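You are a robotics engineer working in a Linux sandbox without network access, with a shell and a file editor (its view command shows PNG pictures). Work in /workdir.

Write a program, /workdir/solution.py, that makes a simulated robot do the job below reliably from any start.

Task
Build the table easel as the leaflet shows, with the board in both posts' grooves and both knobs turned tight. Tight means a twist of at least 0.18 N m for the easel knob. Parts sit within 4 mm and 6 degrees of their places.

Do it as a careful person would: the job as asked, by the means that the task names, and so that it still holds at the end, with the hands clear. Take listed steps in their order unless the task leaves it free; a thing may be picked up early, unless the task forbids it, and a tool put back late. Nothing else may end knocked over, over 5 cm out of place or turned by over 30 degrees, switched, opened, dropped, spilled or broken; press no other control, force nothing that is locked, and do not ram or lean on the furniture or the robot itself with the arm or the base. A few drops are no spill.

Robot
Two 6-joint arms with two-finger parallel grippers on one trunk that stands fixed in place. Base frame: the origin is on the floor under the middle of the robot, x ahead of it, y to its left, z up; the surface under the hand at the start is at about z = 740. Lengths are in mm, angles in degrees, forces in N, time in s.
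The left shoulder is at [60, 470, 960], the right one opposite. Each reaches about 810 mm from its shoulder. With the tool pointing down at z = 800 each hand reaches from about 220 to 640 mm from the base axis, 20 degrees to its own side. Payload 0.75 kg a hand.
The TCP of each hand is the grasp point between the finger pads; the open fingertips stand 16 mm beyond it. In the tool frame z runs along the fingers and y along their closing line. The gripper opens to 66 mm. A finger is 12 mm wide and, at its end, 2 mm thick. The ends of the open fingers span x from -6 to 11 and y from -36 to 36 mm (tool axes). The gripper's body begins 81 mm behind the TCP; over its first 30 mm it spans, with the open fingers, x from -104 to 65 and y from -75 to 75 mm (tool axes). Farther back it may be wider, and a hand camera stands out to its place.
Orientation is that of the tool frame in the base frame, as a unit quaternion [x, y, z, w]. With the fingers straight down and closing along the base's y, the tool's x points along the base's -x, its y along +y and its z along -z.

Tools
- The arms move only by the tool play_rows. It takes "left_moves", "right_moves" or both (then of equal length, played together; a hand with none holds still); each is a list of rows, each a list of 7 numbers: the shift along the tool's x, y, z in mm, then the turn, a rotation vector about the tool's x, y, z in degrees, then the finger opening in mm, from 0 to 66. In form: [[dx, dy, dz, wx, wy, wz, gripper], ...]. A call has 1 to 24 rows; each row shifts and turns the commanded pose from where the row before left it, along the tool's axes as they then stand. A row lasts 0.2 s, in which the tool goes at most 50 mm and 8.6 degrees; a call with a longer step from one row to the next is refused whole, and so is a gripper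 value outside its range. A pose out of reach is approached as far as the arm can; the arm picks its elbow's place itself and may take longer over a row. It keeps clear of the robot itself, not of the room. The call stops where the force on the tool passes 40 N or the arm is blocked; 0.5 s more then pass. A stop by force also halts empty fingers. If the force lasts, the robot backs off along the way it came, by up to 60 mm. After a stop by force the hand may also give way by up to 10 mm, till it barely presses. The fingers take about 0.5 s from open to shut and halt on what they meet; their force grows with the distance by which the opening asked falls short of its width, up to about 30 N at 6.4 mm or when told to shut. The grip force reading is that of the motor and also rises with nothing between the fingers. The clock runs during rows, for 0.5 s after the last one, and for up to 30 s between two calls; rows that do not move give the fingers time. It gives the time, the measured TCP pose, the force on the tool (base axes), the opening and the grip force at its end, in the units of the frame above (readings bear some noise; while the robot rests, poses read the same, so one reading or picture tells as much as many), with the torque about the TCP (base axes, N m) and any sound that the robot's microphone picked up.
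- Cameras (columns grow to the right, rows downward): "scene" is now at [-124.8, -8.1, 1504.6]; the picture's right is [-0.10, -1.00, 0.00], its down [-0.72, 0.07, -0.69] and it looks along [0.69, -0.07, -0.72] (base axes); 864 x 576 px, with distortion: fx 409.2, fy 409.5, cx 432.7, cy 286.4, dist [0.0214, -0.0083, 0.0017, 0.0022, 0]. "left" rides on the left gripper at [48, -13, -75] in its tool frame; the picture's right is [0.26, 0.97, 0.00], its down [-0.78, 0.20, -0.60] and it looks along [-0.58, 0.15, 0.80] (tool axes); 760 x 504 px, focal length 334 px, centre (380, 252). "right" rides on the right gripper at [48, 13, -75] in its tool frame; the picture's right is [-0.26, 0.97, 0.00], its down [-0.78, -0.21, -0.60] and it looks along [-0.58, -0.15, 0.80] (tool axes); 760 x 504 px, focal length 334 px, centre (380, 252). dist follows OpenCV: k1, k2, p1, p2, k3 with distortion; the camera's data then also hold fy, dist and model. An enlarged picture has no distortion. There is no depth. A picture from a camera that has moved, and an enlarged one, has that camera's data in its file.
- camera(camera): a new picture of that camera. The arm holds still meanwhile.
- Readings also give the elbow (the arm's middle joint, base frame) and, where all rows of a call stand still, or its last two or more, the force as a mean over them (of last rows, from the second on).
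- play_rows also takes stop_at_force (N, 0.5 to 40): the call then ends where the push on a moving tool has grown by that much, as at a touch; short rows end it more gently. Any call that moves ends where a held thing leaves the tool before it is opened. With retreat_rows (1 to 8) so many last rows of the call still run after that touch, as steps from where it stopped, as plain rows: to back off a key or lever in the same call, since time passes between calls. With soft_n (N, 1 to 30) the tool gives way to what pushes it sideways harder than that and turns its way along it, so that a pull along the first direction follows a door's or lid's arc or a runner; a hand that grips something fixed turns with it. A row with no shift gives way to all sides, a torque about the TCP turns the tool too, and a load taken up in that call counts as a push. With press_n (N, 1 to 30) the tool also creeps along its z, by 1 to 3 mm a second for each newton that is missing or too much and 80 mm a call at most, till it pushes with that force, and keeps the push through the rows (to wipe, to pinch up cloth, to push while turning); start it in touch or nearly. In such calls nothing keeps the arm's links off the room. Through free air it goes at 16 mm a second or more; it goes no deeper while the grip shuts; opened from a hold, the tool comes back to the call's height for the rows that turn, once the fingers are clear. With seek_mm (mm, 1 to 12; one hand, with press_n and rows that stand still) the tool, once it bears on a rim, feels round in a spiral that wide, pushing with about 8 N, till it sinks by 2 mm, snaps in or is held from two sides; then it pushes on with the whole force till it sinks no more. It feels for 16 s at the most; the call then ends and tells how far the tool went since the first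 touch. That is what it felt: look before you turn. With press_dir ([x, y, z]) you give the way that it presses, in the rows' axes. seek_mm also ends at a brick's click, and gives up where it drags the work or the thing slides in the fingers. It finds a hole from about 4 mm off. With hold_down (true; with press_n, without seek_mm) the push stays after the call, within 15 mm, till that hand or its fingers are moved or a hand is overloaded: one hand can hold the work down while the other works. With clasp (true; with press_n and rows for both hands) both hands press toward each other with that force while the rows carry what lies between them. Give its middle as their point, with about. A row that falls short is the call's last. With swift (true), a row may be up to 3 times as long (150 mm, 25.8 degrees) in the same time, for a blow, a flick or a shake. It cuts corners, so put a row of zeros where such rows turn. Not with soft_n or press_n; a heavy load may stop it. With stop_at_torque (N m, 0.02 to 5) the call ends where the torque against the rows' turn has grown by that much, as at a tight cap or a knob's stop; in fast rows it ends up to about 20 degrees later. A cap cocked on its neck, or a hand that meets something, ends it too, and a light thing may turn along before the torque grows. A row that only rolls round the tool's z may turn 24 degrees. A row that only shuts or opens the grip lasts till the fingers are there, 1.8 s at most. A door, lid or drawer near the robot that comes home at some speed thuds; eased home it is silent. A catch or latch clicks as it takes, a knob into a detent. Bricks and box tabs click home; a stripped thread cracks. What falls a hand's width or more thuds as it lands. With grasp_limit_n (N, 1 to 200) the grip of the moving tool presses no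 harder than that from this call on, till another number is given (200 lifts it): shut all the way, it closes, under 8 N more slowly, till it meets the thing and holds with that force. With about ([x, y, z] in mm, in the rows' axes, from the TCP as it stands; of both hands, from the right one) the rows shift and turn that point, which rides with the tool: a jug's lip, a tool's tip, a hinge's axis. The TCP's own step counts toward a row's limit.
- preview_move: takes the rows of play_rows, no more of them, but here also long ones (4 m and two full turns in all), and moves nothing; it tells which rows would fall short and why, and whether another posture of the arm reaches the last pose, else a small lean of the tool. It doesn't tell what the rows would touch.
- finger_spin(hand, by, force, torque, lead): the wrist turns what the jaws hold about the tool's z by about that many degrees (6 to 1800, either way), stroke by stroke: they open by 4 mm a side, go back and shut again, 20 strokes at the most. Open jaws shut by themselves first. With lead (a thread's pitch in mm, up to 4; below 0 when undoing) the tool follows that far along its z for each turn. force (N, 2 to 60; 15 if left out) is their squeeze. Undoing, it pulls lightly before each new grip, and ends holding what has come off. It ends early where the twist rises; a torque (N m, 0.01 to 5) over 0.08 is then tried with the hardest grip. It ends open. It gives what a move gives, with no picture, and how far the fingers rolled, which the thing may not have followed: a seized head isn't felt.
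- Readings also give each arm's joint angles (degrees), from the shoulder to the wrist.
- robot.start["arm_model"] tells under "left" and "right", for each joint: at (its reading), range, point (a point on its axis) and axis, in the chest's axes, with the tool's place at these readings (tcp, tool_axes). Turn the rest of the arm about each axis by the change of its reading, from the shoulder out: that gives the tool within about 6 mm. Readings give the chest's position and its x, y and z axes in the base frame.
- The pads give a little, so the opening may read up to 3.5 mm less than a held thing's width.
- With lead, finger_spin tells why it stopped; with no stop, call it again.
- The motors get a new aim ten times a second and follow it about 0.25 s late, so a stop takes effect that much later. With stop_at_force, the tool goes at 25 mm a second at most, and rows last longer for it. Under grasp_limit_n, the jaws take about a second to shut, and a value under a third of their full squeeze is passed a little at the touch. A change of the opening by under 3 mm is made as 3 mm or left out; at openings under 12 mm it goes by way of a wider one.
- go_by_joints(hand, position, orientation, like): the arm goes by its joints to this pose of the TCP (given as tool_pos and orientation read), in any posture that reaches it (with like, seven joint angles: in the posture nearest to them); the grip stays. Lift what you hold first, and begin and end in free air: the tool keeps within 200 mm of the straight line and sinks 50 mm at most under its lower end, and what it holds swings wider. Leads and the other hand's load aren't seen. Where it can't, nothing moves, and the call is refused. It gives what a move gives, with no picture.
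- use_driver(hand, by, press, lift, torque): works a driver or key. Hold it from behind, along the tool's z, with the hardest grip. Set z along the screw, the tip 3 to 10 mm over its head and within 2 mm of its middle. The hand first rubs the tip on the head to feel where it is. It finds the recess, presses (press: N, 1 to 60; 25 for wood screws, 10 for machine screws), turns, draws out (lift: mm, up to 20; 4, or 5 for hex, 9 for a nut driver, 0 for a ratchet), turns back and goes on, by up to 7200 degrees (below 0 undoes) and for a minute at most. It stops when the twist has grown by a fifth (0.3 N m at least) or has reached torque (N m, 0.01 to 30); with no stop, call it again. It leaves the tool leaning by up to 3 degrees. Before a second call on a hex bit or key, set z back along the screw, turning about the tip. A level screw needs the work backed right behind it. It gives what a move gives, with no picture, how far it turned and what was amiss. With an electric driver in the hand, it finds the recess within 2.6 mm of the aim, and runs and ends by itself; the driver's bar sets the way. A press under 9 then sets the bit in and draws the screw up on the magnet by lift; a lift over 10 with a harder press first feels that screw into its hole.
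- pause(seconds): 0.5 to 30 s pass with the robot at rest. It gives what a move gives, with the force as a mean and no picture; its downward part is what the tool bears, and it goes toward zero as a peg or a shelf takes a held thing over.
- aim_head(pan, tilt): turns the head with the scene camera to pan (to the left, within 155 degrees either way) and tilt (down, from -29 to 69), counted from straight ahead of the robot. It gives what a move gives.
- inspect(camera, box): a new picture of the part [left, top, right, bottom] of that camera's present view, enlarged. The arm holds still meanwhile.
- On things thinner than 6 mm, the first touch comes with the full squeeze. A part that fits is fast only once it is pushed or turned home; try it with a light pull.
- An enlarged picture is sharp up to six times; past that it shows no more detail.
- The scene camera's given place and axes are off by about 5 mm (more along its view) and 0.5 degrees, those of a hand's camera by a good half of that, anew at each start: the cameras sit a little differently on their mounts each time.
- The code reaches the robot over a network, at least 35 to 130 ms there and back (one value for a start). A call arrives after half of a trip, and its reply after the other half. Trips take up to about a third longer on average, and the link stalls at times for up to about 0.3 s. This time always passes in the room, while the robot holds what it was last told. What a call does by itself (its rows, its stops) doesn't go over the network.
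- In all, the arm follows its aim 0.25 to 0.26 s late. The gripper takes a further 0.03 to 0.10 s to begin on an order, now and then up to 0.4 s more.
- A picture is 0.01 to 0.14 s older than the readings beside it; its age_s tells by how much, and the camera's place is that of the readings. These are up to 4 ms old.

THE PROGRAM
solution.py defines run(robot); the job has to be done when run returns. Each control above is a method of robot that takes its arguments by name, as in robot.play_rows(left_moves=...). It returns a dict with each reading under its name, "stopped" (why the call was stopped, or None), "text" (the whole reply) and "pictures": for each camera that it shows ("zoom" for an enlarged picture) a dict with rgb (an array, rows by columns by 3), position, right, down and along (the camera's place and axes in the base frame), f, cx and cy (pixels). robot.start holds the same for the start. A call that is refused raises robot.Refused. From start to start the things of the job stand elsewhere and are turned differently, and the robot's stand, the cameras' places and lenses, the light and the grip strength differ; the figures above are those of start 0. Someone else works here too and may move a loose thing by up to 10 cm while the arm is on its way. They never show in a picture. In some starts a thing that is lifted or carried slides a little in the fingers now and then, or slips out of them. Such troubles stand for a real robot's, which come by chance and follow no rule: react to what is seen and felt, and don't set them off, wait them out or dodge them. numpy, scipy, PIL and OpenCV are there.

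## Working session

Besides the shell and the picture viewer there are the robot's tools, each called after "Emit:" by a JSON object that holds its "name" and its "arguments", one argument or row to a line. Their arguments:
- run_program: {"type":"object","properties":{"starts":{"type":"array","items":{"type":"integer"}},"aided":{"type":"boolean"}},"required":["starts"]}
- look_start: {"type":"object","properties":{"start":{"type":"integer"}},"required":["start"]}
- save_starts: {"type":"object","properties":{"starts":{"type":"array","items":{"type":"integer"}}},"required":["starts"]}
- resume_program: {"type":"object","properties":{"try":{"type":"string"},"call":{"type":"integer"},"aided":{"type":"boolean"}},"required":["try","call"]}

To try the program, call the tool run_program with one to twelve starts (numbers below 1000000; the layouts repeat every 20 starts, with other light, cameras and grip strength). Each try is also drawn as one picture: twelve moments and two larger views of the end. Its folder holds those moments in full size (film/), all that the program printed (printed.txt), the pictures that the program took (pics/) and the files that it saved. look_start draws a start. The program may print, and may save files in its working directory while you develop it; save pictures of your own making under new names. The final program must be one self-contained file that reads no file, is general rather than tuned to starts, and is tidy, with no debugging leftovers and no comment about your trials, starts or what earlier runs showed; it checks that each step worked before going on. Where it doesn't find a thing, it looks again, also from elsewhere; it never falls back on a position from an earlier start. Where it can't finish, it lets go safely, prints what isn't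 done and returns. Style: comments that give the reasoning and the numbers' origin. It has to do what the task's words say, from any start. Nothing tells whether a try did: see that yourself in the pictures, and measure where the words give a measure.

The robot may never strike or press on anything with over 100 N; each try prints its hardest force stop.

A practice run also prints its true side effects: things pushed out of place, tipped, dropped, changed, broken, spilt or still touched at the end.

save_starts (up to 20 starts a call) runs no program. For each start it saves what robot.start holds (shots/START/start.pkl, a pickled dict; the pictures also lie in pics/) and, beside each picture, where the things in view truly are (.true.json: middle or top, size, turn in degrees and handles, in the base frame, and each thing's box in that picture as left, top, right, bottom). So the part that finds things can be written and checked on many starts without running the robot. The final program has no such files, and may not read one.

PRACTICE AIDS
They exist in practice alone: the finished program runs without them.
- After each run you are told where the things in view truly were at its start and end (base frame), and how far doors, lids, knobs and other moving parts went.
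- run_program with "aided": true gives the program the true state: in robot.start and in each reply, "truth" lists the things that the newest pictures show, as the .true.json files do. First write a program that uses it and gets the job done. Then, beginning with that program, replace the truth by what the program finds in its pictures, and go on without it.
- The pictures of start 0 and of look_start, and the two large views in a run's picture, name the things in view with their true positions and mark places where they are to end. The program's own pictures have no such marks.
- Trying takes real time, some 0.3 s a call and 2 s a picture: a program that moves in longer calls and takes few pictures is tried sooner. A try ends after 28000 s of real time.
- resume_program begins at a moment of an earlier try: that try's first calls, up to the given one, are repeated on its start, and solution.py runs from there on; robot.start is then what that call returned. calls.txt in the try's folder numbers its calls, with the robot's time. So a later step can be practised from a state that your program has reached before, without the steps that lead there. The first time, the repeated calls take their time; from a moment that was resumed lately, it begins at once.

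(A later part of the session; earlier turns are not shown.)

Emit:
{"name": "run_program", "arguments": {
  "starts": [351,352,353,355,356,357,358,359,360,369],
  "aided": true
}}

```text
start 351: the program ran to its end; ended at 1490 s after 926 calls; force stops 0; side effects: none; picture: runs/031_start351/film.png
truly, at the start (base frame, mm): easel base middle [437.0, -60.0, 755.0], turned -89.0 degrees; roll fork middle [347.0, 216.0, 750.0], turned -90.0 degrees; grooved post middle [471.0, -256.0, 755.0], turned -60.0 degrees; water cup middle [352.0, 348.0, 771.0], turned -94.0 degrees; roll fork middle [343.0, 148.0, 750.0], turned -97.0 degrees; grooved post middle [471.0, -310.0, 755.0], turned -60.0 degrees; water cup middle [347.0, 277.0, 771.0], turned -94.0 degrees; easel board middle [500.0, 238.0, 758.0], turned -94.0 degrees; easel rail middle [470.0, -368.0, 750.0], turned 0.0 degrees; paper roll middle [465.0, -446.0, 767.0], turned 0.0 degrees; easel knob middle [318.0, -290.0, 754.0], turned 90.0 degrees; easel knob middle [303.0, -452.0, 754.0], turned 116.0 degrees; easel tray middle [440.0, 242.0, 748.0], turned -94.0 degrees; easel tray middle [440.0, -360.0, 752.0], turned -90.0 degrees
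truly, at the end (base frame, mm): easel base middle [346.0, -35.0, 755.0], turned -91.0 degrees; grooved post middle [347.0, 64.0, 849.0], turned -91.0 degrees; water cup middle [292.0, -117.0, 775.0], turned -9.0 degrees; grooved post middle [345.0, -135.0, 849.0], turned 89.0 degrees; water cup middle [294.0, 47.0, 775.0], turned 108.0 degrees; easel board middle [347.0, -35.0, 848.0], turned 89.0 degrees; easel rail middle [346.0, -36.0, 934.0], turned 90.0 degrees; easel knob middle [347.0, 64.0, 950.0], turned -91.0 degrees; easel knob middle [345.0, -135.0, 950.0], turned 148.0 degrees; easel tray middle [440.0, -360.0, 752.0], turned -90.0 degrees
The easel is built.
calls 918 wall 3152 s

start 352: the program ran to its end; ended at 1326 s after 862 calls; force stops 0; side effects: none; picture: runs/031_start352/film.png
truly, at the start (base frame, mm): easel base middle [473.0, 50.0, 755.0], turned -87.0 degrees; roll fork middle [421.0, 351.0, 750.0], turned -82.0 degrees; grooved post middle [521.0, -156.0, 755.0], turned -55.0 degrees; water cup middle [408.0, 483.0, 771.0], turned -86.0 degrees; roll fork middle [425.0, 283.0, 750.0], turned -89.0 degrees; grooved post middle [521.0, -210.0, 755.0], turned -55.0 degrees; water cup middle [413.0, 411.0, 771.0], turned -86.0 degrees; easel board middle [569.0, 393.0, 758.0], turned -86.0 degrees; easel rail middle [520.0, -268.0, 750.0], turned 0.0 degrees; paper roll middle [515.0, -346.0, 767.0], turned 0.0 degrees; easel knob middle [368.0, -190.0, 754.0], turned 90.0 degrees; easel knob middle [353.0, -294.0, 754.0], turned 52.0 degrees; easel tray middle [509.0, 389.0, 748.0], turned -86.0 degrees; easel tray middle [490.0, -260.0, 752.0], turned -90.0 degrees
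truly, at the end (base frame, mm): easel base middle [399.0, 18.0, 755.0], turned -89.0 degrees; grooved post middle [401.0, -82.0, 849.0], turned 90.0 degrees; water cup middle [348.0, -64.0, 775.0], turned 70.0 degrees; grooved post middle [398.0, 119.0, 849.0], turned -89.0 degrees; water cup middle [346.0, 100.0, 775.0], turned 98.0 degrees; easel board middle [399.0, 19.0, 848.0], turned 90.0 degrees; easel rail middle [400.0, 18.0, 934.0], turned 91.0 degrees; easel knob middle [398.0, 119.0, 950.0], turned -9.0 degrees; easel knob middle [401.0, -82.0, 951.0], turned 30.0 degrees; easel tray middle [508.0, 388.0, 748.0], turned -87.0 degrees
The easel is built.
calls 850 wall 2798 s

start 353: the program ran to its end; ended at 1482 s after 940 calls; force stops 0; side effects: none; picture: runs/031_start353/film.png
truly, at the start (base frame, mm): easel base middle [445.0, -27.0, 755.0], turned 9.0 degrees; roll fork middle [352.0, 228.0, 750.0], turned -80.0 degrees; grooved post middle [466.0, -266.0, 755.0], turned -54.0 degrees; water cup middle [334.0, 360.0, 771.0], turned -84.0 degrees; roll fork middle [359.0, 161.0, 750.0], turned -87.0 degrees; grooved post middle [463.0, -320.0, 755.0], turned -54.0 degrees; water cup middle [341.0, 288.0, 771.0], turned -84.0 degrees; easel board middle [498.0, 277.0, 758.0], turned -84.0 degrees; easel rail middle [460.0, -378.0, 750.0], turned -3.0 degrees; paper roll middle [451.0, -456.0, 767.0], turned -3.0 degrees; easel knob middle [312.0, -293.0, 754.0], turned 87.0 degrees; easel knob middle [308.0, -373.0, 754.0], turned 87.0 degrees; easel tray middle [439.0, 270.0, 748.0], turned -84.0 degrees; leaflet middle [779.0, -1.0, 873.0], turned -94.0 degrees; easel tray middle [430.0, -369.0, 752.0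], turned -93.0 degrees
truly, at the end (base frame, mm): easel base middle [337.0, -24.0, 755.0], turned -90.0 degrees; grooved post middle [337.0, -124.0, 849.0], turned 89.0 degrees; water cup middle [284.0, -106.0, 775.0], turned 146.0 degrees; grooved post middle [337.0, 76.0, 849.0], turned -90.0 degrees; water cup middle [284.0, 58.0, 775.0], turned 140.0 degrees; easel board middle [337.0, -23.0, 848.0], turned 90.0 degrees; easel rail middle [337.0, -24.0, 934.0], turned 90.0 degrees; easel knob middle [337.0, -123.0, 950.0], turned 99.0 degrees; easel knob middle [337.0, 76.0, 950.0], turned 19.0 degrees; easel tray middle [430.0, -369.0, 752.0], turned -93.0 degrees; easel tray middle [437.0, 272.0, 748.0], turned -84.0 degrees
The easel is built.
calls 934 wall 3084 s

start 355: the program ran to its end; ended at 1392 s after 859 calls; force stops 0; side effects: none; picture: runs/031_start355/film.png
truly, at the start (base frame, mm): easel base middle [413.0, -6.0, 755.0], turned -83.0 degrees; roll fork middle [340.0, 295.0, 750.0], turned -90.0 degrees; grooved post middle [471.0, -206.0, 755.0], turned -57.0 degrees; water cup middle [345.0, 427.0, 771.0], turned -94.0 degrees; roll fork middle [336.0, 227.0, 750.0], turned -97.0 degrees; grooved post middle [471.0, -260.0, 755.0], turned -57.0 degrees; water cup middle [340.0, 356.0, 771.0], turned -94.0 degrees; easel board middle [493.0, 318.0, 758.0], turned -94.0 degrees; easel rail middle [470.0, -318.0, 750.0], turned 0.0 degrees; paper roll middle [465.0, -396.0, 767.0], turned 0.0 degrees; easel knob middle [318.0, -240.0, 754.0], turned 90.0 degrees; easel knob middle [302.0, -373.0, 754.0], turned 117.0 degrees; easel tray middle [433.0, 322.0, 748.0], turned -94.0 degrees; easel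 tray middle [440.0, -310.0, 752.0], turned -90.0 degrees
truly, at the end (base frame, mm): easel base middle [338.0, 11.0, 755.0], turned -90.0 degrees; grooved post middle [339.0, -89.0, 849.0], turned 90.0 degrees; water cup middle [285.0, -72.0, 775.0], turned 88.0 degrees; grooved post middle [338.0, 111.0, 849.0], turned -89.0 degrees; water cup middle [285.0, 92.0, 775.0], turned 112.0 degrees; easel board middle [338.0, 11.0, 848.0], turned 90.0 degrees; easel rail middle [338.0, 10.0, 934.0], turned 90.0 degrees; easel knob middle [339.0, -89.0, 950.0], turned 20.0 degrees; easel knob middle [338.0, 111.0, 950.0], turned 17.0 degrees; easel tray middle [440.0, -310.0, 752.0], turned -90.0 degrees; easel tray middle [432.0, 312.0, 748.0], turned -92.0 degrees
The easel is built.
calls 850 wall 2845 s

start 356: the program ran to its end; ended at 1337 s after 846 calls; force stops 0; side effects: none; picture: runs/031_start356/film.png
truly, at the start (base frame, mm): easel base middle [434.0, -1.0, 755.0], turned -6.0 degrees; roll fork middle [398.0, 254.0, 750.0], turned -85.0 degrees; grooved post middle [521.0, -206.0, 755.0], turned -51.0 degrees; water cup middle [392.0, 386.0, 771.0], turned -89.0 degrees; roll fork middle [399.0, 185.0, 750.0], turned -92.0 degrees; grooved post middle [521.0, -260.0, 755.0], turned -51.0 degrees; water cup middle [393.0, 314.0, 771.0], turned -89.0 degrees; easel board middle [549.0, 288.0, 758.0], turned -89.0 degrees; easel rail middle [520.0, -318.0, 750.0], turned 0.0 degrees; paper roll middle [515.0, -396.0, 767.0], turned 0.0 degrees; easel knob middle [368.0, -240.0, 754.0], turned 90.0 degrees; easel knob middle [368.0, -320.0, 754.0], turned 90.0 degrees; easel tray middle [489.0, 287.0, 748.0], turned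 -89.0 degrees; easel tray middle [490.0, -310.0, 752.0], turned -90.0 degrees
truly, at the end (base frame, mm): easel base middle [403.0, 2.0, 755.0], turned -89.0 degrees; grooved post middle [405.0, -98.0, 849.0], turned 90.0 degrees; water cup middle [352.0, -81.0, 775.0], turned 73.0 degrees; grooved post middle [402.0, 102.0, 849.0], turned -89.0 degrees; water cup middle [349.0, 83.0, 775.0], turned 131.0 degrees; easel board middle [403.0, 2.0, 848.0], turned 91.0 degrees; easel rail middle [403.0, 1.0, 934.0], turned 91.0 degrees; easel knob middle [405.0, -98.0, 950.0], turned -135.0 degrees; easel knob middle [402.0, 102.0, 950.0], turned -41.0 degrees; easel tray middle [490.0, -310.0, 752.0], turned -90.0 degrees
The easel is built.
calls 838 wall 2874 s

start 357: the program ran to its end; ended at 1306 s after 821 calls; force stops 0; side effects: none; picture: runs/031_start357/film.png
truly, at the start (base frame, mm): easel base middle [462.0, 83.0, 755.0], turned -93.0 degrees; roll fork middle [360.0, 391.0, 750.0], turned -90.0 degrees; grooved post middle [480.0, -107.0, 755.0], turned -57.0 degrees; water cup middle [367.0, 523.0, 771.0], turned -94.0 degrees; roll fork middle [355.0, 323.0, 750.0], turned -97.0 degrees; grooved post middle [479.0, -161.0, 755.0], turned -57.0 degrees; water cup middle [361.0, 451.0, 771.0], turned -94.0 degrees; easel board middle [513.0, 411.0, 758.0], turned -94.0 degrees; easel rail middle [478.0, -219.0, 750.0], turned -1.0 degrees; paper roll middle [472.0, -297.0, 767.0], turned -1.0 degrees; easel knob middle [326.0, -139.0, 754.0], turned 89.0 degrees; easel knob middle [313.0, -268.0, 754.0], turned -129.0 degrees; easel tray middle [454.0, 416.0, 748.0], turned -94.0 degrees; easel tray middle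 [448.0, -210.0, 752.0], turned -91.0 degrees
truly, at the end (base frame, mm): easel base middle [355.0, 66.0, 755.0], turned -90.0 degrees; grooved post middle [354.0, -34.0, 849.0], turned 89.0 degrees; water cup middle [301.0, -16.0, 775.0], turned 87.0 degrees; grooved post middle [355.0, 166.0, 849.0], turned -90.0 degrees; water cup middle [302.0, 148.0, 775.0], turned 88.0 degrees; easel board middle [354.0, 66.0, 848.0], turned 90.0 degrees; easel rail middle [355.0, 65.0, 934.0], turned 90.0 degrees; easel knob middle [355.0, 166.0, 950.0], turned -13.0 degrees; easel knob middle [354.0, -34.0, 950.0], turned 19.0 degrees; easel tray middle [453.0, 419.0, 748.0], turned -95.0 degrees
The easel is built.
calls 811 wall 2771 s

start 358: the program ran to its end; ended at 1344 s after 828 calls; force stops 0; side effects: none; picture: runs/031_start358/film.png
truly, at the start (base frame, mm): easel base middle [443.0, -53.0, 755.0], turned 176.0 degrees; roll fork middle [403.0, 268.0, 750.0], turned -84.0 degrees; grooved post middle [529.0, -204.0, 755.0], turned -48.0 degrees; water cup middle [393.0, 400.0, 771.0], turned -88.0 degrees; roll fork middle [406.0, 200.0, 750.0], turned -91.0 degrees; grooved post middle [529.0, -258.0, 755.0], turned -48.0 degrees; water cup middle [396.0, 328.0, 771.0], turned -88.0 degrees; easel board middle [552.0, 306.0, 758.0], turned -88.0 degrees; easel rail middle [529.0, -316.0, 750.0], turned 1.0 degrees; paper roll middle [525.0, -394.0, 767.0], turned 1.0 degrees; easel knob middle [376.0, -239.0, 754.0], turned 91.0 degrees; easel knob middle [367.0, -288.0, 754.0], turned 176.0 degrees; easel tray middle [492.0, 304.0, 748.0], turned -88.0 degrees; easel tray middle [499.0, -308.0, 752.0], turned -89.0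 degrees
truly, at the end (base frame, mm): easel base middle [406.0, -5.0, 755.0], turned -91.0 degrees; grooved post middle [404.0, -105.0, 849.0], turned 88.0 degrees; water cup middle [355.0, 79.0, 775.0], turned 138.0 degrees; grooved post middle [409.0, 95.0, 849.0], turned -92.0 degrees; water cup middle [351.0, -85.0, 775.0], turned 90.0 degrees; easel board middle [406.0, -4.0, 848.0], turned 88.0 degrees; easel rail middle [406.0, -5.0, 934.0], turned 89.0 degrees; easel knob middle [409.0, 95.0, 950.0], turned 170.0 degrees; easel knob middle [404.0, -105.0, 950.0], turned 138.0 degrees; easel tray middle [492.0, 305.0, 748.0], turned -88.0 degrees
The easel is built.
calls 820 wall 2777 s

start 359: the program ran to its end; ended at 1250 s after 829 calls; force stops 0; side effects: none; picture: runs/031_start359/film.png
truly, at the start (base frame, mm): easel base middle [438.0, 47.0, 755.0], turned -96.0 degrees; roll fork middle [358.0, 343.0, 750.0], turned -89.0 degrees; grooved post middle [476.0, -153.0, 755.0], turned -58.0 degrees; water cup middle [360.0, 476.0, 771.0], turned -93.0 degrees; roll fork middle [354.0, 275.0, 750.0], turned -96.0 degrees; grooved post middle [475.0, -207.0, 755.0], turned -58.0 degrees; water cup middle [357.0, 404.0, 771.0], turned -93.0 degrees; easel board middle [510.0, 368.0, 758.0], turned -93.0 degrees; easel rail middle [474.0, -265.0, 750.0], turned -1.0 degrees; paper roll middle [468.0, -343.0, 767.0], turned -1.0 degrees; easel knob middle [323.0, -186.0, 754.0], turned 89.0 degrees; easel knob middle [310.0, -325.0, 754.0], turned -152.0 degrees; easel tray middle [450.0, 371.0, 748.0], turned -93.0 degrees; easel tray middle [444.0, -257.0, 752.0], turned -91.0 degrees
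truly, at the end (base frame, mm): easel base middle [353.0, 24.0, 755.0], turned -89.0 degrees; grooved post middle [355.0, -76.0, 849.0], turned 90.0 degrees; water cup middle [299.0, 105.0, 775.0], turned 89.0 degrees; grooved post middle [352.0, 124.0, 849.0], turned -89.0 degrees; water cup middle [301.0, -59.0, 775.0], turned 109.0 degrees; easel board middle [353.0, 24.0, 848.0], turned 91.0 degrees; easel rail middle [353.0, 24.0, 934.0], turned 91.0 degrees; easel knob middle [355.0, -76.0, 950.0], turned -68.0 degrees; easel knob middle [352.0, 123.0, 950.0], turned 81.0 degrees; easel tray middle [448.0, 372.0, 748.0], turned -93.0 degrees; easel tray middle [444.0, -257.0, 752.0], turned -91.0 degrees
The easel is built.
calls 819 wall 2560 s

start 360: the program ran to its end; ended at 1508 s after 920 calls; force stops 0; side effects: none; picture: runs/031_start360/film.png
truly, at the start (base frame, mm): easel base middle [418.0, -96.0, 755.0], turned -93.0 degrees; roll fork middle [348.0, 205.0, 750.0], turned -91.0 degrees; grooved post middle [462.0, -314.0, 755.0], turned -51.0 degrees; water cup middle [355.0, 338.0, 771.0], turned -95.0 degrees; roll fork middle [342.0, 137.0, 750.0], turned -98.0 degrees; grooved post middle [462.0, -368.0, 755.0], turned -51.0 degrees; water cup middle [349.0, 266.0, 771.0], turned -95.0 degrees; easel board middle [501.0, 225.0, 758.0], turned -95.0 degrees; easel rail middle [462.0, -426.0, 750.0], turned 1.0 degrees; paper roll middle [458.0, -504.0, 767.0], turned 1.0 degrees; easel knob middle [309.0, -349.0, 754.0], turned 91.0 degrees; easel knob middle [310.0, -429.0, 754.0], turned 91.0 degrees; easel tray middle [441.0, 230.0, 748.0], turned -95.0 degrees; easel tray middle [432.0, -418.0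, 752.0], turned -89.0 degrees
truly, at the end (base frame, mm): easel base middle [320.0, -50.0, 755.0], turned -90.0 degrees; grooved post middle [319.0, 50.0, 849.0], turned -90.0 degrees; water cup middle [267.0, 31.0, 775.0], turned -11.0 degrees; grooved post middle [321.0, -150.0, 849.0], turned 90.0 degrees; water cup middle [268.0, -132.0, 775.0], turned 128.0 degrees; easel board middle [320.0, -49.0, 848.0], turned 91.0 degrees; easel rail middle [321.0, -50.0, 934.0], turned -89.0 degrees; easel knob middle [319.0, 50.0, 950.0], turned -14.0 degrees; easel knob middle [321.0, -150.0, 950.0], turned -140.0 degrees; easel tray middle [432.0, -418.0, 752.0], turned -89.0 degrees
The easel is built.
calls 913 wall 3187 s

start 369: the program ran to its end; ended at 1380 s after 893 calls; force stops 0; side effects: none; picture: runs/031_start369/film.png
truly, at the start (base frame, mm): easel base middle [476.0, -2.0, 755.0], turned -93.0 degrees; roll fork middle [404.0, 288.0, 750.0], turned -77.0 degrees; grooved post middle [521.0, -206.0, 755.0], turned -60.0 degrees; water cup middle [378.0, 419.0, 771.0], turned -81.0 degrees; roll fork middle [415.0, 221.0, 750.0], turned -84.0 degrees; grooved post middle [521.0, -260.0, 755.0], turned -60.0 degrees; water cup middle [390.0, 348.0, 771.0], turned -81.0 degrees; easel board middle [547.0, 345.0, 758.0], turned -81.0 degrees; easel rail middle [520.0, -318.0, 750.0], turned 0.0 degrees; paper roll middle [515.0, -396.0, 767.0], turned 0.0 degrees; easel knob middle [368.0, -240.0, 754.0], turned 90.0 degrees; easel knob middle [368.0, -424.0, 754.0], turned -92.0 degrees; easel tray middle [490.0, -310.0, 752.0], turned -90.0 degrees; easel tray middle [488.0, 335.0, 748.0], turned -81.0 degrees
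truly, at the end (base frame, mm): easel base middle [383.0, 7.0, 755.0], turned -90.0 degrees; grooved post middle [383.0, -93.0, 849.0], turned 89.0 degrees; water cup middle [331.0, 89.0, 775.0], turned 145.0 degrees; grooved post middle [383.0, 107.0, 849.0], turned -89.0 degrees; water cup middle [330.0, -75.0, 775.0], turned 148.0 degrees; easel board middle [383.0, 8.0, 848.0], turned 90.0 degrees; easel rail middle [383.0, 6.0, 934.0], turned 90.0 degrees; easel knob middle [383.0, 107.0, 950.0], turned 108.0 degrees; easel knob middle [383.0, -93.0, 950.0], turned -44.0 degrees; easel tray middle [486.0, 334.0, 748.0], turned -80.0 degrees; easel tray middle [490.0, -310.0, 752.0], turned -90.0 degrees
The easel is built.
calls 885 wall 2911 s
```

```bash
cd /workdir && for d in $(ls runs | grep ^031); do echo "== $d"; grep -E "TROUBLE|STOPPED|SOUND|refind|relocate|  lost|TIGHT|LEAN|put down" runs/$d/notes.txt | cut -c1-170 | head -24; done
```

```text
== 031_start351
[88]    refind fork True [ -0.8    0.18   6.2   -1.6  -19.54  -1.43]  0.74
[295]    refind post True [-0.5  -0.04 -0.18  1.24  0.07  1.84]  0.91
[406]    refind board True [ 2.14  0.04 -1.17  3.1   0.64 -0.42]  0.99
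[409]    refind board True [ 0.87  0.37 -0.66  4.87  0.93 -0.42]  0.99
[412]    refind board True [-0.4  -0.23 -1.38  4.15  1.18 -0.42]  1.0
[415]    refind board True [-2.1   0.39  2.24  5.26  2.72 -0.86]  0.9
[418]    refind board True [ 3.23  0.04 -3.8   5.6  -0.09 -0.86]  0.95
[449]    refind board True [-0.92  0.41 -0.49  0.01  0.03  0.01]  0.65
[449] TROUBLE advance the board isn't where it was expected 
[463]    refind board True [-0.24 -1.36  1.48  0.1   0.19  0.15]  0.91
[473]    refind board False [-0.4   2.48 -1.3  -1.4  -0.59 -0.24]  0.0
[473] TROUBLE advance the board isn't where it was expected 
[677] TIGHT 2 0.4 6.04 [0.11 0.12 0.11 0.09 0.1  0.1  0.13]
[828] TIGHT 2 -0.7 6.01 [0.11 0.09 0.12 0.08 0.1  0.14 0.1 ]
[874]    refind post True [-0.38 -0.92  0.53  0.52 -0.15  0.66]  0.97
[917] LEAN [  0.5   -0.31 164.48] [100.     0.22 169.34] [-99.44  -0.64 169.82]
== 031_start352
[259]    refind fork True [-0.85  0.99 -0.24  0.58  1.3   0.78]  1.0
[614] TIGHT 2 0.2 6.04 [0.08 0.12 0.08 0.08 0.13 0.11 0.1 ]
[655]    refind post True [ 0.15  0.66  0.14 -0.02 -0.03 -0.12]  0.99
[765] TIGHT 2 -0.5 6.02 [0.15 0.12 0.11 0.1  0.1  0.1  0.11]
[849] LEAN [  0.18  -0.4  164.99] [100.66  -0.42 170.28] [-100.18    0.05  169.8 ]
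== 031_start353
[102]    refind fork True [ -1.28  10.56 -10.78  89.91  14.91   1.19] free 0.99
[439] STOPPED go_by_joints stopped (right hand): the held thing left the tool; the commanded pose is now the measured one
[439] TROUBLE advance the right arm was stopped: stopped (right hand): the held thing left the tool; the commanded pose is now the measured one 
[450]    refind rail False [-15.98  11.45  -0.41   0.03  -0.35   7.89]  0.0
[450]    lost rail [ 453.68 -378.97  749.56] False
[457]    refind rail True [-1.65  0.84  5.34  0.16 -2.31  0.11] free 0.98
[457] TROUBLE advance the rail lies otherwise than was thought 
[506]    relocate: things have moved 0.58
[506]    refind knob False [ 6.46 15.24  0.66 -0.06 -0.02 -2.06]  0.0
[506] TROUBLE advance the knob isn't where it was expected 
[511]    refind knob False [ 6.06 -8.6  -0.18  0.01 -0.   -4.41]  0.0
[511]    lost knob [ 301.57 -373.04  753.95] False
[553]    refind post True [-0.03 -0.8   0.12 -0.23  0.06  0.62]  0.83
[649] TIGHT 2 0.0 6.04 [0.11 0.12 0.1  0.07 0.12 0.1  0.08]
[692]    refind knob True [-0.32  0.05  0.21  1.66  0.26 -5.92]  0.92
[696]    refind knob True [ 0.58  0.38  3.38  2.63 -0.23 -6.44]  0.88
[699]    refind knob True [-0.13 -0.49  0.39  1.33  0.5  -6.1 ]  0.66
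[707]    refind knob True [ 0.35  0.06 -0.38  2.59  0.17 -6.46]  0.79
[833] TIGHT 2 -1.6 6.02 [0.12 0.12 0.1  0.08 0.1  0.13 0.13]
[933] LEAN [  1.02   1.   164.07] [100.54   1.21 169.01] [-98.76   0.36 170.37]
== 031_start355
[84]    relocate: things have moved 0.37
[84] TROUBLE advance the board has been moved 
[92]    refind fork True [-0.28 -4.41  0.11 -0.49 -0.72 -0.09]  0.95
[126]    relocate: no better
[152]    refind cup True [-2.33 -9.1   0.31  0.22  0.16 -0.1 ]  0.96
[254]    refind post True [ 0.75 -0.02 -0.5   0.32  0.18 -0.06] free 0.79
[254] TROUBLE advance the post lies otherwise than was thought 
[263]    refind post True [ 0.   -0.14 -0.25  0.04  0.11 -0.07] free 0.79
[263] TROUBLE advance the post lies otherwise than was thought 
[514]    refind post True [-0.08 -0.02  0.   -0.02  0.04 -0.13]  0.7
[618] TIGHT 2 0.6 6.04 [0.06 0.08 0.1  0.11 0.07 0.08 0.08]
[761] TIGHT 2 -0.5 6.08 [0.06 0.1  0.11 0.07 0.09 0.06 0.11]
[848] LEAN [  1.03  -0.04 164.58] [-99.1    0.05 170.1 ] [100.36  -0.49 169.93]
[850]    refind post True [ 0.23 -0.29 -0.1  -0.06 -0.15 -0.23]  0.63
== 031_start356
[461]    refind post True [-0.18 -0.91 -0.02 -0.27  0.06  0.96]  0.85
[560] TIGHT 2 0.6 6.05 [0.13 0.11 0.09 0.14 0.11 0.13 0.15]
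[619]    refind post True [ 0.05  0.12  0.48 -0.24  0.07 -0.72]  0.99
[738] TIGHT 2 -0.2 6.08 [0.1  0.13 0.1  0.06 0.1  0.08 0.08]
[742]    refind post True [ 0.02 -0.79 -0.13 -0.45  0.01  0.03]  0.7
[743]    refind post True [ 0.42 -0.67 -0.11  0.3  -0.    0.1 ]  0.97
[789]    refind post True [ 0.32  1.06 -0.1   0.62 -0.18 -0.28]  0.63
[834]    refind post True [-0.07  0.47  0.01  0.37 -0.01  0.03]  0.63
[835] LEAN [  0.29  -0.35 164.64] [ 99.63  -0.6  170.27] [-99.9   -0.1  169.82]
[837]    refind post True [ 0.11  0.   -0.02 -0.4   0.01  0.23]  0.98
[838]    refind post True [-0.02  0.    0.02 -0.12  0.02 -0.48]  0.63
== 031_start357
[477]    refind post True [ 0.07 -0.07  0.35 -0.02 -0.04  0.43]  0.6
[573] TIGHT 2 -0.2 6.06 [0.12 0.06 0.12 0.1  0.13 0.11 0.07]
[715] TIGHT 2 -0.3 6.07 [0.1  0.13 0.08 0.11 0.11 0.07 0.15]
[719]    refind post True [ 0.23 -0.56 -0.32  0.61  0.24 -0.56]  0.98
[764]    refind post True [ 0.06  0.01  0.05 -0.31 -0.07  1.49]  0.58
[807]    refind board True [ 0.04  0.81 -1.    0.12  0.27  0.15]  1.0
[808] LEAN [  0.32  -0.51 165.09] [-99.61  -0.73 170.25] [ 99.61  -0.53 170.27]
[810]    refind board True [ 0.    0.07  0.04 -0.    0.02 -0.04]  1.0
[811]    refind post True [-0.16  0.    0.06 -0.22 -0.03  0.12]  0.6
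== 031_start358
[198]    refind roll True [ 0.02  0.68 -0.59  0.36  0.16  0.1 ]  0.97
[238]    refind roll True [-0.1   0.39 -0.19  0.22 -0.07 -0.01]  0.97
[293]    refind roll True [ 0.18  0.51 -0.53  0.12  0.02 -0.05]  1.0
[334]    refind roll True [ 0.19  0.57 -0.57  0.05  0.01 -0.03]  1.0
[595] TIGHT 2 -0.8 6.05 [0.09 0.11 0.09 0.1  0.08 0.06 0.07]
[733] TIGHT 2 -0.5 6.04 [0.09 0.08 0.1  0.07 0.1  0.07 0.07]
[819] LEAN [  0.09  -0.01 164.79] [ 99.78  -0.14 169.93] [-99.94  -0.02 169.83]
== 031_start359
[251] STOPPED play_rows stopped in row 7 (right hand): the held thing left the tool; the commanded pose is now the measured one
[251] TROUBLE advance the right arm was stopped: stopped in row 7 (right hand): the held thing left the tool; the commanded pose is now the measured one 
[260]    refind post True [ 3.25  1.91 -0.44  0.08  0.25  0.11]  0.92
[566] TIGHT 2 0.4 6.05 [0.08 0.08 0.08 0.06 0.07 0.07 0.12]
[610]    refind post True [-0.16  0.67  0.22  0.86  0.23  0.6 ]  0.98
[726] TIGHT 2 -0.8 6.07 [0.11 0.13 0.14 0.11 0.1  0.14 0.12]
[778]    refind post True [ 0.03  0.72 -0.01  0.07  0.12  1.07]  0.98
[817]    refind post True [ 0.29  0.86  0.26  0.12 -0.2   0.76]  0.87
[818] LEAN [  0.34  -0.1  164.4 ] [ 99.78   0.67 169.11] [-99.23  -0.68 170.2 ]
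== 031_start360
[303]    refind fork True [ 1.07  0.4   0.24  0.09 -0.91 -0.15]  0.97
[550] TIGHT 2 -0.4 6.04 [0.06 0.12 0.11 0.12 0.12 0.09 0.11]
[592]    refind post True [-0.25  0.71 -0.2   1.   -0.19  0.65]  0.58
[686] TIGHT 2 -0.4 6.04 [0.07 0.11 0.12 0.11 0.1  0.08 0.09]
[690]    refind post True [ 0.18 -0.08  0.07 -0.05 -0.02 -0.5 ]  0.64
[705] STOPPED go_by_joints stopped (left hand): the held thing left the tool; the commanded pose is now the measured one
[705] TROUBLE advance the left arm was stopped: stopped (left hand): the held thing left the tool; the commanded pose is now the measured one 
[714]    refind post True [-0.02  0.01 -0.36 -0.35  0.17  0.12]  0.92
[717]    refind cup False [ 12.76 -12.11   0.16  -0.1   -0.02   0.19]  0.0
[717]    lost cup [357.15 320.99 770.95] False
[796]    refind post True [-0.42 -0.6  -0.13 -0.02  0.08 -0.1 ]  0.81
[833]    refind post True [-0.05  0.51  0.08 -0.37  0.05 -0.  ]  0.9
[870]    refind post True [-0.02  0.67 -0.05 -0.25 -0.03 -0.86]  0.92
[910]    refind post True [ 0.23  0.45 -0.13  0.51 -0.27 -0.36]  0.86
[911] LEAN [  0.58   1.31 164.61] [-99.39   1.38 169.67] [100.17   0.88 169.63]
[913]    refind post True [-0.43 -0.25  0.11  0.06  0.12  0.53]  0.84
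== 031_start369
[183]    refind roll True [-0.05  0.4  -0.39 -0.08  0.36  0.23]  0.91
[222]    refind roll True [-0.04 -0.23  0.27  0.05  0.12  0.06]  0.94
[228]    relocate: things have moved 0.4
[228]    refind post False [11.36 23.73 -0.63 -0.79  0.27 -0.1 ]  0.13
[228] TROUBLE advance the post isn't where it was expected 
[233]    refind roll True [ 0.01 -0.11  0.18 -0.02 -0.02  0.1 ]  0.94
[234]    refind post False [10.07 22.   -0.39 -0.14 -0.    2.38]  0.11
[234]    lost post [ 504.22 -212.43  755.29] False
[241]    refind post True [ 0.2  -0.01 -0.16  0.3   0.14 -0.04]  0.65
[276]    refind roll True [ 0.09  0.49 -0.73 -0.01  0.24  0.19]  1.0
[313]    refind roll True [-0.    0.9  -1.12 -0.01  0.17  0.13]  0.99
[651] TIGHT 2 1.0 6.05 [0.07 0.1  0.06 0.07 0.07 0.09 0.12]
[792] TIGHT 2 -0.5 6.04 [0.17 0.11 0.11 0.12 0.14 0.12 0.13]
[837]    refind knob True [ 0.42 -6.12  3.93 -0.81  0.41 60.43]  0.94
[882] LEAN [  0.96  -0.49 164.64] [-99.14  -2.63 173.99] [100.14  -0.49 169.68]
[884]    refind post True [-0.49  0.45  0.19 -0.3  -0.    0.38]  0.97
[885]    refind knob True [ 0.16 -2.85  0.29 -1.14  0.01 -0.32]  0.94
```

```bash
cd /workdir && cat src/30_vision.py src/40_kinematics.py
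```

```text
# ---------------------------------------------------------------------------
# Vision: the shapes' edges are fitted to the edges in one or more pictures.
# ---------------------------------------------------------------------------

def likeness(colour, rgb):
    """How much pixels look like a material, 0 to 1. Ratios of the channels are used, since they
    outlast shade and exposure; the bounds lie midway between the kit's colours."""
    log = np.log(rgb + 8.0)
    r, b, level = log[..., 0] - log[..., 1], log[..., 2] - log[..., 1], rgb.max(-1)
    if colour == "wood":
        return ramp(r - b, 0.16, 0.3) * ramp(r, 0.0, 0.07) * ramp(r, 0.6, 0.45) * ramp(b, -0.95, -0.75) * ramp(b, -0.05, -0.12)
    if colour == "blue":
        return ramp(b, 0.22, 0.36) * ramp(r, 0.15, 0.05) * ramp(b + r, -0.02, 0.08)
    if colour == "green":
        return ramp(r, -0.1, -0.2) * ramp(b, -0.03, -0.12)
    if colour == "yellow":
        return ramp(b, -0.6, -0.8) * ramp(r, 0.7, 0.5) * ramp(r + 0.42 * b, 0.0, -0.1)
    if colour == "red":
        return ramp(r, 0.25, 0.4) * ramp(r + 1.2 * b, 0.05, 0.2)
    if colour == "white":
        return ramp(np.abs(r - b - 0.04), 0.2, 0.1) * ramp(np.abs(r + b), 0.3, 0.2) * ramp(level, 50, 75)
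    if colour == "tray":
        return ramp(b - r, 0.08, 0.15) * ramp(b, 0.36, 0.25) * ramp(b, -0.06, 0.0) * ramp(level, 45, 70)
    if colour == "black":
        return ramp(level, 85, 60) * ramp(np.abs(r - b), 0.45, 0.3) * ramp(np.abs(r + b), 0.45, 0.3)
    return np.ones(r.shape)


def white_balance(rgb):
    """Gains that make the commonest pale colour, which is the table's, grey."""
    pixels = np.asarray(rgb, float)[::3, ::3].reshape(-1, 3)
    log = np.log(pixels[(pixels.max(1) > 90) & (pixels.max(1) < 245)] + 1)
    tints, tint = log - log.mean(1, keepdims=True), np.zeros(3)
    for width in (0.15, 0.1, 0.06, 0.04, 0.04, 0.04):
        near = np.exp(-0.5 * ((tints - tint) ** 2).sum(1) / width ** 2)
        tint = near @ tints / (near.sum() + 1e-9)
    return np.exp(-tint)


def balanced(rgb, balance):
    """Sunlight drives channels to the end of their range, and the gains would tint those. Such a channel is taken to be
    as strong as any other; red, which gives out first on wood, as stronger than green the way green is than blue."""
    raw = cv2.GaussianBlur(np.asarray(rgb, np.float32), (0, 0), 0.7)
    cut, rgb = ramp(raw, 240, 252), raw * np.float32(balance)
    rgb += cut * (rgb.max(-1, keepdims=True) - rgb)
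    red, green, blue = np.moveaxis(rgb, -1, 0)
    red += cut[..., 0] * np.maximum(green * np.clip(green / (blue + 1), 1, 1.25) ** 0.6 - red, 0)
    return rgb


class View:
    """A picture, and the body that carries the camera at `offset`."""
    BLURRED = 520.0     # from a hand this far off, things lie flat and small, and their edges run together

    def __init__(self, picture, carrier, offset=np.eye(4), balance=(1, 1, 1)):
        self.carrier, self.offset = carrier, offset
        self.rgb = balanced(picture["rgb"], balance)
        self.size = np.array(self.rgb.shape[1::-1])
        self.focal = np.array([picture["f"], picture.get("fy", picture["f"])], float)
        self.centre = np.array([picture["cx"], picture["cy"]], float) - 0.5    # pixels count from their corners
        self.dist = np.r_[np.ravel(picture.get("dist", [])), np.zeros(5)][:5]

    @property
    def pose(self):
        return self.carrier.pose @ self.offset

    def project(self, points):
        """Pixels and depths of points in the room."""
        q = apply(inverse(self.pose), points)
        depth = q[..., 2]
        x, y = (np.clip(q[..., k] / np.maximum(depth, 1.0), -1.8, 1.8) for k in (0, 1))
        k1, k2, p1, p2, k3 = self.dist
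        rr = x * x + y * y
        radial = 1 + rr * (k1 + rr * (k2 + rr * k3))
        bent = np.stack([x * radial + 2 * p1 * x * y + p2 * (rr + 2 * x * x),
                         y * radial + p1 * (rr + 2 * y * y) + 2 * p2 * x * y], -1)
        return bent * self.focal + self.centre, depth

    def shows(self, points, margin=3):
        pixels, depth = self.project(points)
        return (depth > 15) & np.all((pixels > margin) & (pixels < self.size - 1 - margin), -1)

    def may_show(self, body):
        centre = apply(body.pose, body.shape.middle)
        if self.carrier.parent and np.linalg.norm(centre - self.pose[:3, 3]) > self.BLURRED:
            return False
        pixels, depth = self.project(centre)
        reach = 1.5 * self.focal[0] * (body.shape.radius + 15) / max(depth, 1)
        return depth > -body.shape.radius and (depth < body.shape.radius or np.all((pixels > -reach) & (pixels < self.size + reach)))

    def sample(self, pixels):
        flat = np.asarray(pixels, np.float32).reshape(len(pixels), -1, 2)
        return cv2.remap(self.rgb, flat, None, cv2.INTER_LINEAR, borderMode=cv2.BORDER_REPLICATE).reshape(*pixels.shape[:-1], 3)


def stated_pose(picture):
    axes = np.array([picture["right"], picture["down"], picture["along"]], float).T
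    return pose(Rotation.from_matrix(axes).as_matrix(), picture["position"])


def hidden(points, eye, screens):
    """Which points of the room are covered by one of a list of (shape, pose)."""
    covered = np.zeros(len(points), bool)
    rays = unit(points - eye)
    for shape, where in screens:
        back = inverse(where)
        local_eye, local_points, local_rays = apply(back, eye), apply(back, points), rays @ back[:3, :3].T
        for solid in shape.solids:
            to_middle = solid.middle - local_eye
            near = ~covered & (to_middle @ to_middle - (local_rays @ to_middle) ** 2 < solid.radius ** 2)
            if near.any() and solid.distance(local_eye) > 0:
                covered[near] = solid.hides(local_points[near], local_eye)
    return covered


def gradients(points, directions, body, reference, free):
    """How far points of a body go in these directions, as seen from the body `reference`,
    for each mm or degree that one of the `free` bodies moves."""
    result = np.zeros((len(points), len(free), 6))
    for k, mover in enumerate(free):
        sign = (mover in body.lineage()) - (mover in reference.lineage())
        if sign:
            axes = mover.parent.pose[:3, :3] if mover.parent else np.eye(3)
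            lever = points - apply(mover.pose, mover.pivot)
            result[:, k] = sign * np.c_[directions @ axes, np.radians(np.cross(lever, directions) @ axes)]
    return result.reshape(len(points), -1)


class Trace:
    """The edges of one body that one view should show, and the edges found near them."""
    KEPT = 4      # rival edges kept for each point

    def __init__(self, view, body, others):
        self.view, self.body, self.others = view, body, others
        s, where = body.shape, body.pose
        eye = view.pose[:3, 3]
        sight = unit(apply(inverse(where), eye) - s.points)
        facing1, facing2 = (sight * s.normal1).sum(1), (sight * s.normal2).sum(1)
        contour = (facing1 > 0) != (facing2 > 0)
        crease = (facing1 > 0.15) & (facing2 > 0.15) & s.sharp
        # What lies inside shows if its line of sight leaves by the mouth, and is looked for behind other things from there.
        sunk = s.rims & (s.points[:, 2] < s.mouth[0] - 1) & (facing1 > 0.2)
        outlets = s.points.copy()
        outlets[sunk] += sight[sunk] * (s.mouth[0] + 0.5 - s.points[sunk, 2:]) / sight[sunk, 2:]
        shown = np.where(sunk, np.hypot(*outlets.T[:2]) < s.mouth[1] - 1, contour | crease)
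        # A face seen almost edge-on merges with the contour beside it, so it gives no crease and shows no holes.
        use = np.flatnonzero(shown & (~s.rims | (facing1 > 0.2)) & (np.abs((sight * s.tangents).sum(1)) < 0.95))
        across = unit(np.cross(sight[use], s.tangents[use]))
        across *= np.where((across * (s.normal1 + s.normal2)[use]).sum(1) < 0, -1, 1)[:, None]
        # Of a chamfer's two edges the contour is the outer one; a crease is taken midway between them.
        first = ((s.inward1 - s.inward2)[use] * across).sum(1) > 0
        share = np.where(contour[use], first, 0.5)[:, None]
        points = s.points[use] + s.chamfers[use, None] * (share * s.inward1[use] + (1 - share) * s.inward2[use])
        # Close to the lens, a fraction of a mm in the pose moves an edge across many pixels.
        seen = view.shows(apply(where, points), 5) & (np.linalg.norm(apply(where, points) - eye, axis=1) > 35)
        seen[seen] = ~hidden(apply(where, (outlets[use] + 0.3 * across)[seen]), eye, placed(others))
        use, self.points, self.across = use[seen], points[seen], across[seen]
        self.contour, self.rim, self.sunk, self.colours = contour[use], s.rims[use], sunk[use], s.colours[use]
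        self.pixels, depth = view.project(apply(where, self.points))
        self.scale = view.focal[0] / depth
        along = view.project(apply(where, self.points + 0.5 * s.tangents[use]))[0] - self.pixels
        outward = view.project(apply(where, self.points + 0.5 * self.across))[0] - self.pixels
        self.along = unit(along)
        self.normal = self.along[:, ::-1] * (1, -1)
        self.normal *= np.where((self.normal * outward).sum(1) < 0, -1, 1)[:, None]
        self.lengths = s.lengths[use] * np.minimum(1, 2 * np.linalg.norm(along, axis=1) / self.scale)

    def __len__(self):
        return len(self.points)

    def search(self, reach):
        """Keeps the strongest edges within `reach` pixels; those with the body's colour on the inside count most."""
        steps = np.arange(-int(reach) - 4, int(reach) + 5)
        line = self.pixels[:, None] + self.normal[:, None] * steps[:, None]
        strip = sum(self.view.sample(line + self.along[:, None] * k) for k in (-2, 0, 2)) / 3
        slope = np.linalg.norm(strip[:, 2:] - strip[:, :-2], axis=-1)
        inner, outer = strip[:, 1:-7], strip[:, 7:-1]
        inside, outside = np.zeros(inner.shape[:2]), np.zeros(inner.shape[:2])
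        for colour in set(self.colours):
            rows = self.colours == colour
            inside[rows], outside[rows] = likeness(colour, inner[rows]), likeness(colour, outer[rows])
        before, here, after = slope[:, 2:-4], slope[:, 3:-3], slope[:, 4:-2]
        contrast = np.linalg.norm(outer - inner, axis=-1) / (np.linalg.norm(outer + inner, axis=-1) / 2 + 40)
        own_beyond = (self.rim | ~self.contour)[:, None]
        strength = inside * np.where(own_beyond, 0.7 * outside, 1 - 0.55 * outside)
        if self.body.shape.colour != "black":
            strength *= 1 - 0.6 * likeness("black", outer) * ~own_beyond    # may be a finger's edge instead
            strength = np.maximum(strength, 0.16)       # glare and deep shade take the colour away
        strength *= ramp(contrast, 0.035, 0.2)
        strength *= (here >= before) & (here > after) & (here > 2.5) * (here > 0.15 * np.linalg.norm(outer - inner, axis=-1))
        best = np.argsort(-strength, axis=1)[:, :self.KEPT]
        fine = np.clip((before - after) / (2 * np.minimum(before - 2 * here + after, -1e-3)), -0.5, 0.5)
        self.offsets = np.take_along_axis(steps[4:-4] + fine, best, 1)
        self.strengths = np.take_along_axis(strength, best, 1)

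    def misses(self):
        """Pixels from each predicted edge to its rivals, at the bodies' present poses."""
        now = self.view.project(apply(self.body.pose, self.points))[0]
        return self.offsets - ((now - self.pixels) * self.normal).sum(1)[:, None]

    def hits(self):
        return ((np.abs(self.misses()) < 2.2 * self.noise()[:, None]) & (self.strengths > 0.1)).any(1)

    def jacobian(self, free):
        """Pixels that each edge point moves outward for each mm or degree that a free body moves."""
        points = apply(self.body.pose, self.points)
        camera = self.view.pose
        q = apply(inverse(camera), points)
        pull = np.c_[self.normal, -(self.normal * q[:, :2]).sum(1) / q[:, 2]] * (self.view.focal[0] / q[:, 2:])
        return gradients(points, pull @ camera[:3, :3].T, self.body, self.view.carrier, free)

    def faint(self):
        """The edges that have the same colour on both sides. They show only where the light falls differently,
        as it always does on a cup's floor."""
        eye, colour = self.view.pose[:3, 3], self.body.shape.colour
        beyond = eye + 5 * (apply(self.body.pose, self.points + self.across) - eye)
        alike = placed(body for body in self.others if body.shape.colour == colour)
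        return (~self.contour | hidden(beyond, eye, alike)) & ~self.sunk

    def noise(self):
        """Pixels by which a true edge may miss: 0.5 px of the picture and 0.2 mm of the shape."""
        return np.hypot(0.5, 0.2 * self.scale)


class Fit:
    """Moves the free bodies, within their doubt, till the subjects' edges lie on those in the views.

    Each edge point is drawn to all its rivals by their strength and nearness; the nearness that
    counts shrinks from the whole doubt to the picture's noise, so wrong edges drop out."""
    CORRELATED = 10.0     # mm of an edge whose errors go together and count as one measurement
    TIE = 0.4             # mm by which a 6 mm stud may be off the middle of its 7 mm hole

    def __init__(self, views, subjects, free, others=()):
        self.free, self.starts = free, [body.local for body in free]
        others = list(dict.fromkeys([*subjects, *others]))
        self.prior = self.covariance = block_diag(*[body.doubt for body in free])
        pairs = [(v, b) for v in views for b in subjects if v.may_show(b)]
        spread, last = 1.0, False
        while not last:
            self.traces = [t for t in (Trace(v, b, others) for v, b in pairs) if len(t) > 3]
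            jacobians = [t.jacobian(free) for t in self.traces]
            loose = [spread * np.sqrt((j @ self.prior * j).sum(1)) for j in jacobians]
            widths = [np.hypot(each, 1.3 * t.noise()) for t, each in zip(self.traces, loose)]
            for t, width in zip(self.traces, widths):
                t.search(np.clip(2.5 * width.max(), 4, 90))
            for shrink in (1, 0.8, 0.65, 0.5):
                self.step(jacobians, [width * shrink for width in widths])
            last = all(np.median(each / t.noise()) < 1.2 for t, each in zip(self.traces, loose))
            spread *= 0.55

    def step(self, jacobians, widths):
        normal = np.linalg.inv(self.prior)
        pull = -normal @ np.concatenate([self.moved(body) for body in self.free])
        for t, jacobian, width in zip(self.traces, jacobians, widths):
            width = np.maximum(width, 1.3 * t.noise())
            misses = t.misses()
            belief = t.strengths * np.exp(-0.5 * (misses / width[:, None]) ** 2)
            total = belief.sum(1)
            weight = total / (total + 0.15) * t.lengths / self.CORRELATED / np.maximum(t.noise(), 0.4 * width) ** 2
            normal += jacobian.T @ (jacobian * weight[:, None])
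            pull += jacobian.T @ (weight * (belief * misses).sum(1) / (total + 1e-9))
        for body in self.free:
            for point, post, there in body.ties:
                if body.seat and post.seat and post in self.free:
                    spot = apply(body.pose, point)
                    jacobian = gradients(np.array([spot, spot]), np.array([X, Y]), body, post, self.free) / self.TIE
                    normal += jacobian.T @ jacobian
                    pull += jacobian.T @ (apply(post.pose, there) - spot)[:2] / self.TIE
        self.covariance = np.linalg.inv(normal)
        for body, step in zip(self.free, (self.covariance @ pull).reshape(-1, 6)):
            body.local = twist(step, apply(body.local, body.pivot)) @ body.local
            body.confine()

    def moved(self, body):
        return difference(body.local, self.starts[self.free.index(body)], body.pivot)

    def undo(self):
        for body, start in zip(self.free, self.starts):
            body.local = start

    def lengths(self, bodies, views=None):
        """Millimetres of the bodies' edges that the pictures bear out, and that they should."""
        traces = [t for t in self.traces if t.body in bodies and t.view in (views or [t.view])]
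        return sum(t.lengths[t.hits()].sum() for t in traces), sum(t.lengths.sum() for t in traces)

    def support(self, bodies, views=None):
        """The share that is borne out. Less than 60 mm of edge say little, and count as borne out."""
        found, expected = self.lengths(bodies, views)
        return 1 - (expected - found) / max(expected, 60)

    def score(self, *bodies):
        """Edges found less edges missed, to choose between poses."""
        found, expected = self.lengths(bodies)
        return found - 1.5 * (expected - found)

    def firmness(self, body):
        """The share of the body's edges that is borne out, in the direction where it is least: a post that
        has slid along itself still fits with its long edges, but not with its ends. A few mm of edge say little,
        and so does a faint one that is missing."""
        found, expected = 5 * np.eye(3), 5 * np.eye(3)
        for t in (t for t in self.traces if t.body is body):
            across = t.normal @ t.view.pose[:3, :2].T
            expected += across.T @ (across * (t.lengths * np.maximum(~t.faint(), 0.3 + 0.7 * t.hits()))[:, None])
            found += across.T @ (across * (t.lengths * t.hits())[:, None])
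        return np.linalg.eigvals(np.linalg.solve(expected, found)).real.min()

    def doubt(self, body):
        """The covariance that is left in a free body's pose."""
        k = 6 * self.free.index(body)
        return self.covariance[k:k + 6, k:k + 6]


def silhouette(shape, where, eye, height):
    """A shape's convex outline as seen from `eye`, cast on a level plane."""
    rays = apply(where, shape.bulk) - eye
    cast = eye[:2] + rays[:, :2] * ((height - eye[2]) / rays[:, 2:])
    return cv2.convexHull(cast.astype(np.float32))[:, 0]


def sightings(view, gains, shape, rest, floor, period, area, known):
    """Places (x, y, turn) where a shape, resting in the pose `rest`, fills a patch of its colour, the likeliest first.

    The picture is laid flat at the height of the shape's middle, 2 mm to a cell, and the silhouette is
    slid over each patch in all turns. Its inside should be of that colour and a band round it not."""
    cell = 2.0
    corners = apply(rest, shape.corners)
    height = floor + corners[:, 2].max() / 2
    low = np.array(area[0], float)
    xs, ys = np.meshgrid(*[np.arange(a, b, cell) for a, b in zip(*area)])
    grid = np.stack([xs, ys, np.full_like(xs, height)], -1)
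    mask = np.float32(likeness(shape.colour, view.sample(view.project(grid)[0]) * gains) * view.shows(grid, 1))
    eye = view.pose[:3, 3]
    for body in known:
        if body.shape.colour == shape.colour:
            cv2.fillConvexPoly(mask, np.int32((silhouette(body.shape, body.pose, eye, height) - low) / cell + 0.5), 0.0)
    reach = int(shape.radius * 1.3 / cell) + 8
    count, _, boxes, _ = cv2.connectedComponentsWithStats(np.uint8(mask > 0.6))
    padded = np.pad(mask, reach)
    found = []
    for left, top, width, depth, size in boxes[1:count]:
        middle = low + cell * np.array([left + width / 2, top + depth / 2])
        patch = padded[top:top + depth + 2 * reach, left:left + width + 2 * reach]
        for angle in np.arange(0, period, min(period, max(4, 400 / shape.radius))):
            outline = silhouette(shape, shift(*middle, floor) @ turn(Z, angle) @ rest, eye, height) - middle
            inside = cv2.fillConvexPoly(np.zeros((2 * reach + 1,) * 2, np.float32), np.int32(outline / cell + reach + 0.5), 1.0)
            if size < 0.3 * inside.sum():
                break
            band = cv2.dilate(inside, np.ones((9, 9))) - inside
            scores = cv2.matchTemplate(patch, inside / inside.sum() - 0.7 * band / band.sum(), cv2.TM_CCORR)
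            _, score, _, (column, row) = cv2.minMaxLoc(scores)
            found.append((score, *(low + cell * np.array([left + column, top + row])), angle))
    best = []
    for score, x, y, angle in sorted(found, reverse=True):
        if score > 0.4 and all(np.hypot(x - other[0], y - other[1]) > 20 for other in best):
            best.append((x, y, angle))
    return best

# ---------------------------------------------------------------------------
# The arms' kinematics. Link lengths and ranges are those of robot.start["arm_model"].
# Joints: waist, shoulder, elbow, forearm roll, wrist pitch, wrist roll. The left arm's
# readings mirror the right one's; here both are counted as the right arm's.
# ---------------------------------------------------------------------------

SIDE = dict(left=1, right=-1)
UPPER_ARM = np.array([59.55, 0, 300])
FOREARM, WRIST_TO_TCP = 300.0, 199.8
JOINT_LOW = np.array([-175, -104, 2, -175, -105, -175])
JOINT_HIGH = np.array([175, 70, 178, 175, 126, 175])
JOINT_AXES = np.array([Z, Y, Y, X, Y, X])
FLANGE = frame(X, -Z, (WRIST_TO_TCP, 0, 0))


def shoulder(side):
    return np.array([60.0, 470.0 * side, 960.0])


def links(side, q):
    """The frames just after each joint, and the tool's."""
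    steps = (shift(*shoulder(side)), np.eye(4), shift(*UPPER_ARM) @ turn(Y, -90), np.eye(4), shift(FOREARM), np.eye(4))
    frames, t = [], np.eye(4)
    for step, axis, angle in zip(steps, JOINT_AXES, q):
        t = t @ step @ turn(axis, angle)
        frames.append(t)
    return frames + [t @ FLANGE]


def forward(side, q):
    return links(side, q)[-1]


def jacobian(side, q):
    """The tool's shift and turn, in the room's axes, for a degree of each joint."""
    frames = np.array(links(side, q))
    axes = np.einsum("jab,jb->ja", frames[:6, :3, :3], JOINT_AXES)
    return np.c_[np.radians(np.cross(axes, frames[6, :3, 3] - frames[:6, :3, 3])), axes].T


def postures(side, tool, margin=0.0):
    """The joint angles, elbow up, that give this pose and keep `margin` degrees from the stops."""
    wrist = apply(tool, [0, 0, -WRIST_TO_TCP]) - shoulder(side)
    out, span, upper = np.hypot(*wrist[:2]), np.linalg.norm(wrist), np.linalg.norm(UPPER_ARM)
    if not 60 < span < upper + FOREARM - 1e-3:
        return []
    rise = np.degrees(np.arctan2(wrist[2], out) + np.arccos((upper ** 2 + span ** 2 - FOREARM ** 2) / (2 * upper * span)))
    bend = np.degrees(np.arccos((span ** 2 - upper ** 2 - FOREARM ** 2) / (2 * upper * FOREARM)))
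    crank = np.degrees(np.arctan2(UPPER_ARM[0], UPPER_ARM[2]))
    arm = [heading(wrist), 90 - rise - crank, bend + crank]
    r = (turn(Z, arm[0]) @ turn(Y, arm[1] + arm[2] - 90))[:3, :3].T @ tool[:3, :3] @ FLANGE[:3, :3].T
    found = []
    for s in (1, -1):
        q = np.r_[arm, np.degrees([np.arctan2(s * r[1, 0], -s * r[2, 0]), s * np.arccos(np.clip(r[0, 0], -1, 1)),
                                   np.arctan2(s * r[0, 1], s * r[0, 2])])]
        if np.all((q > JOINT_LOW + margin) & (q < JOINT_HIGH - margin)):
            found.append(q)
    return found
```

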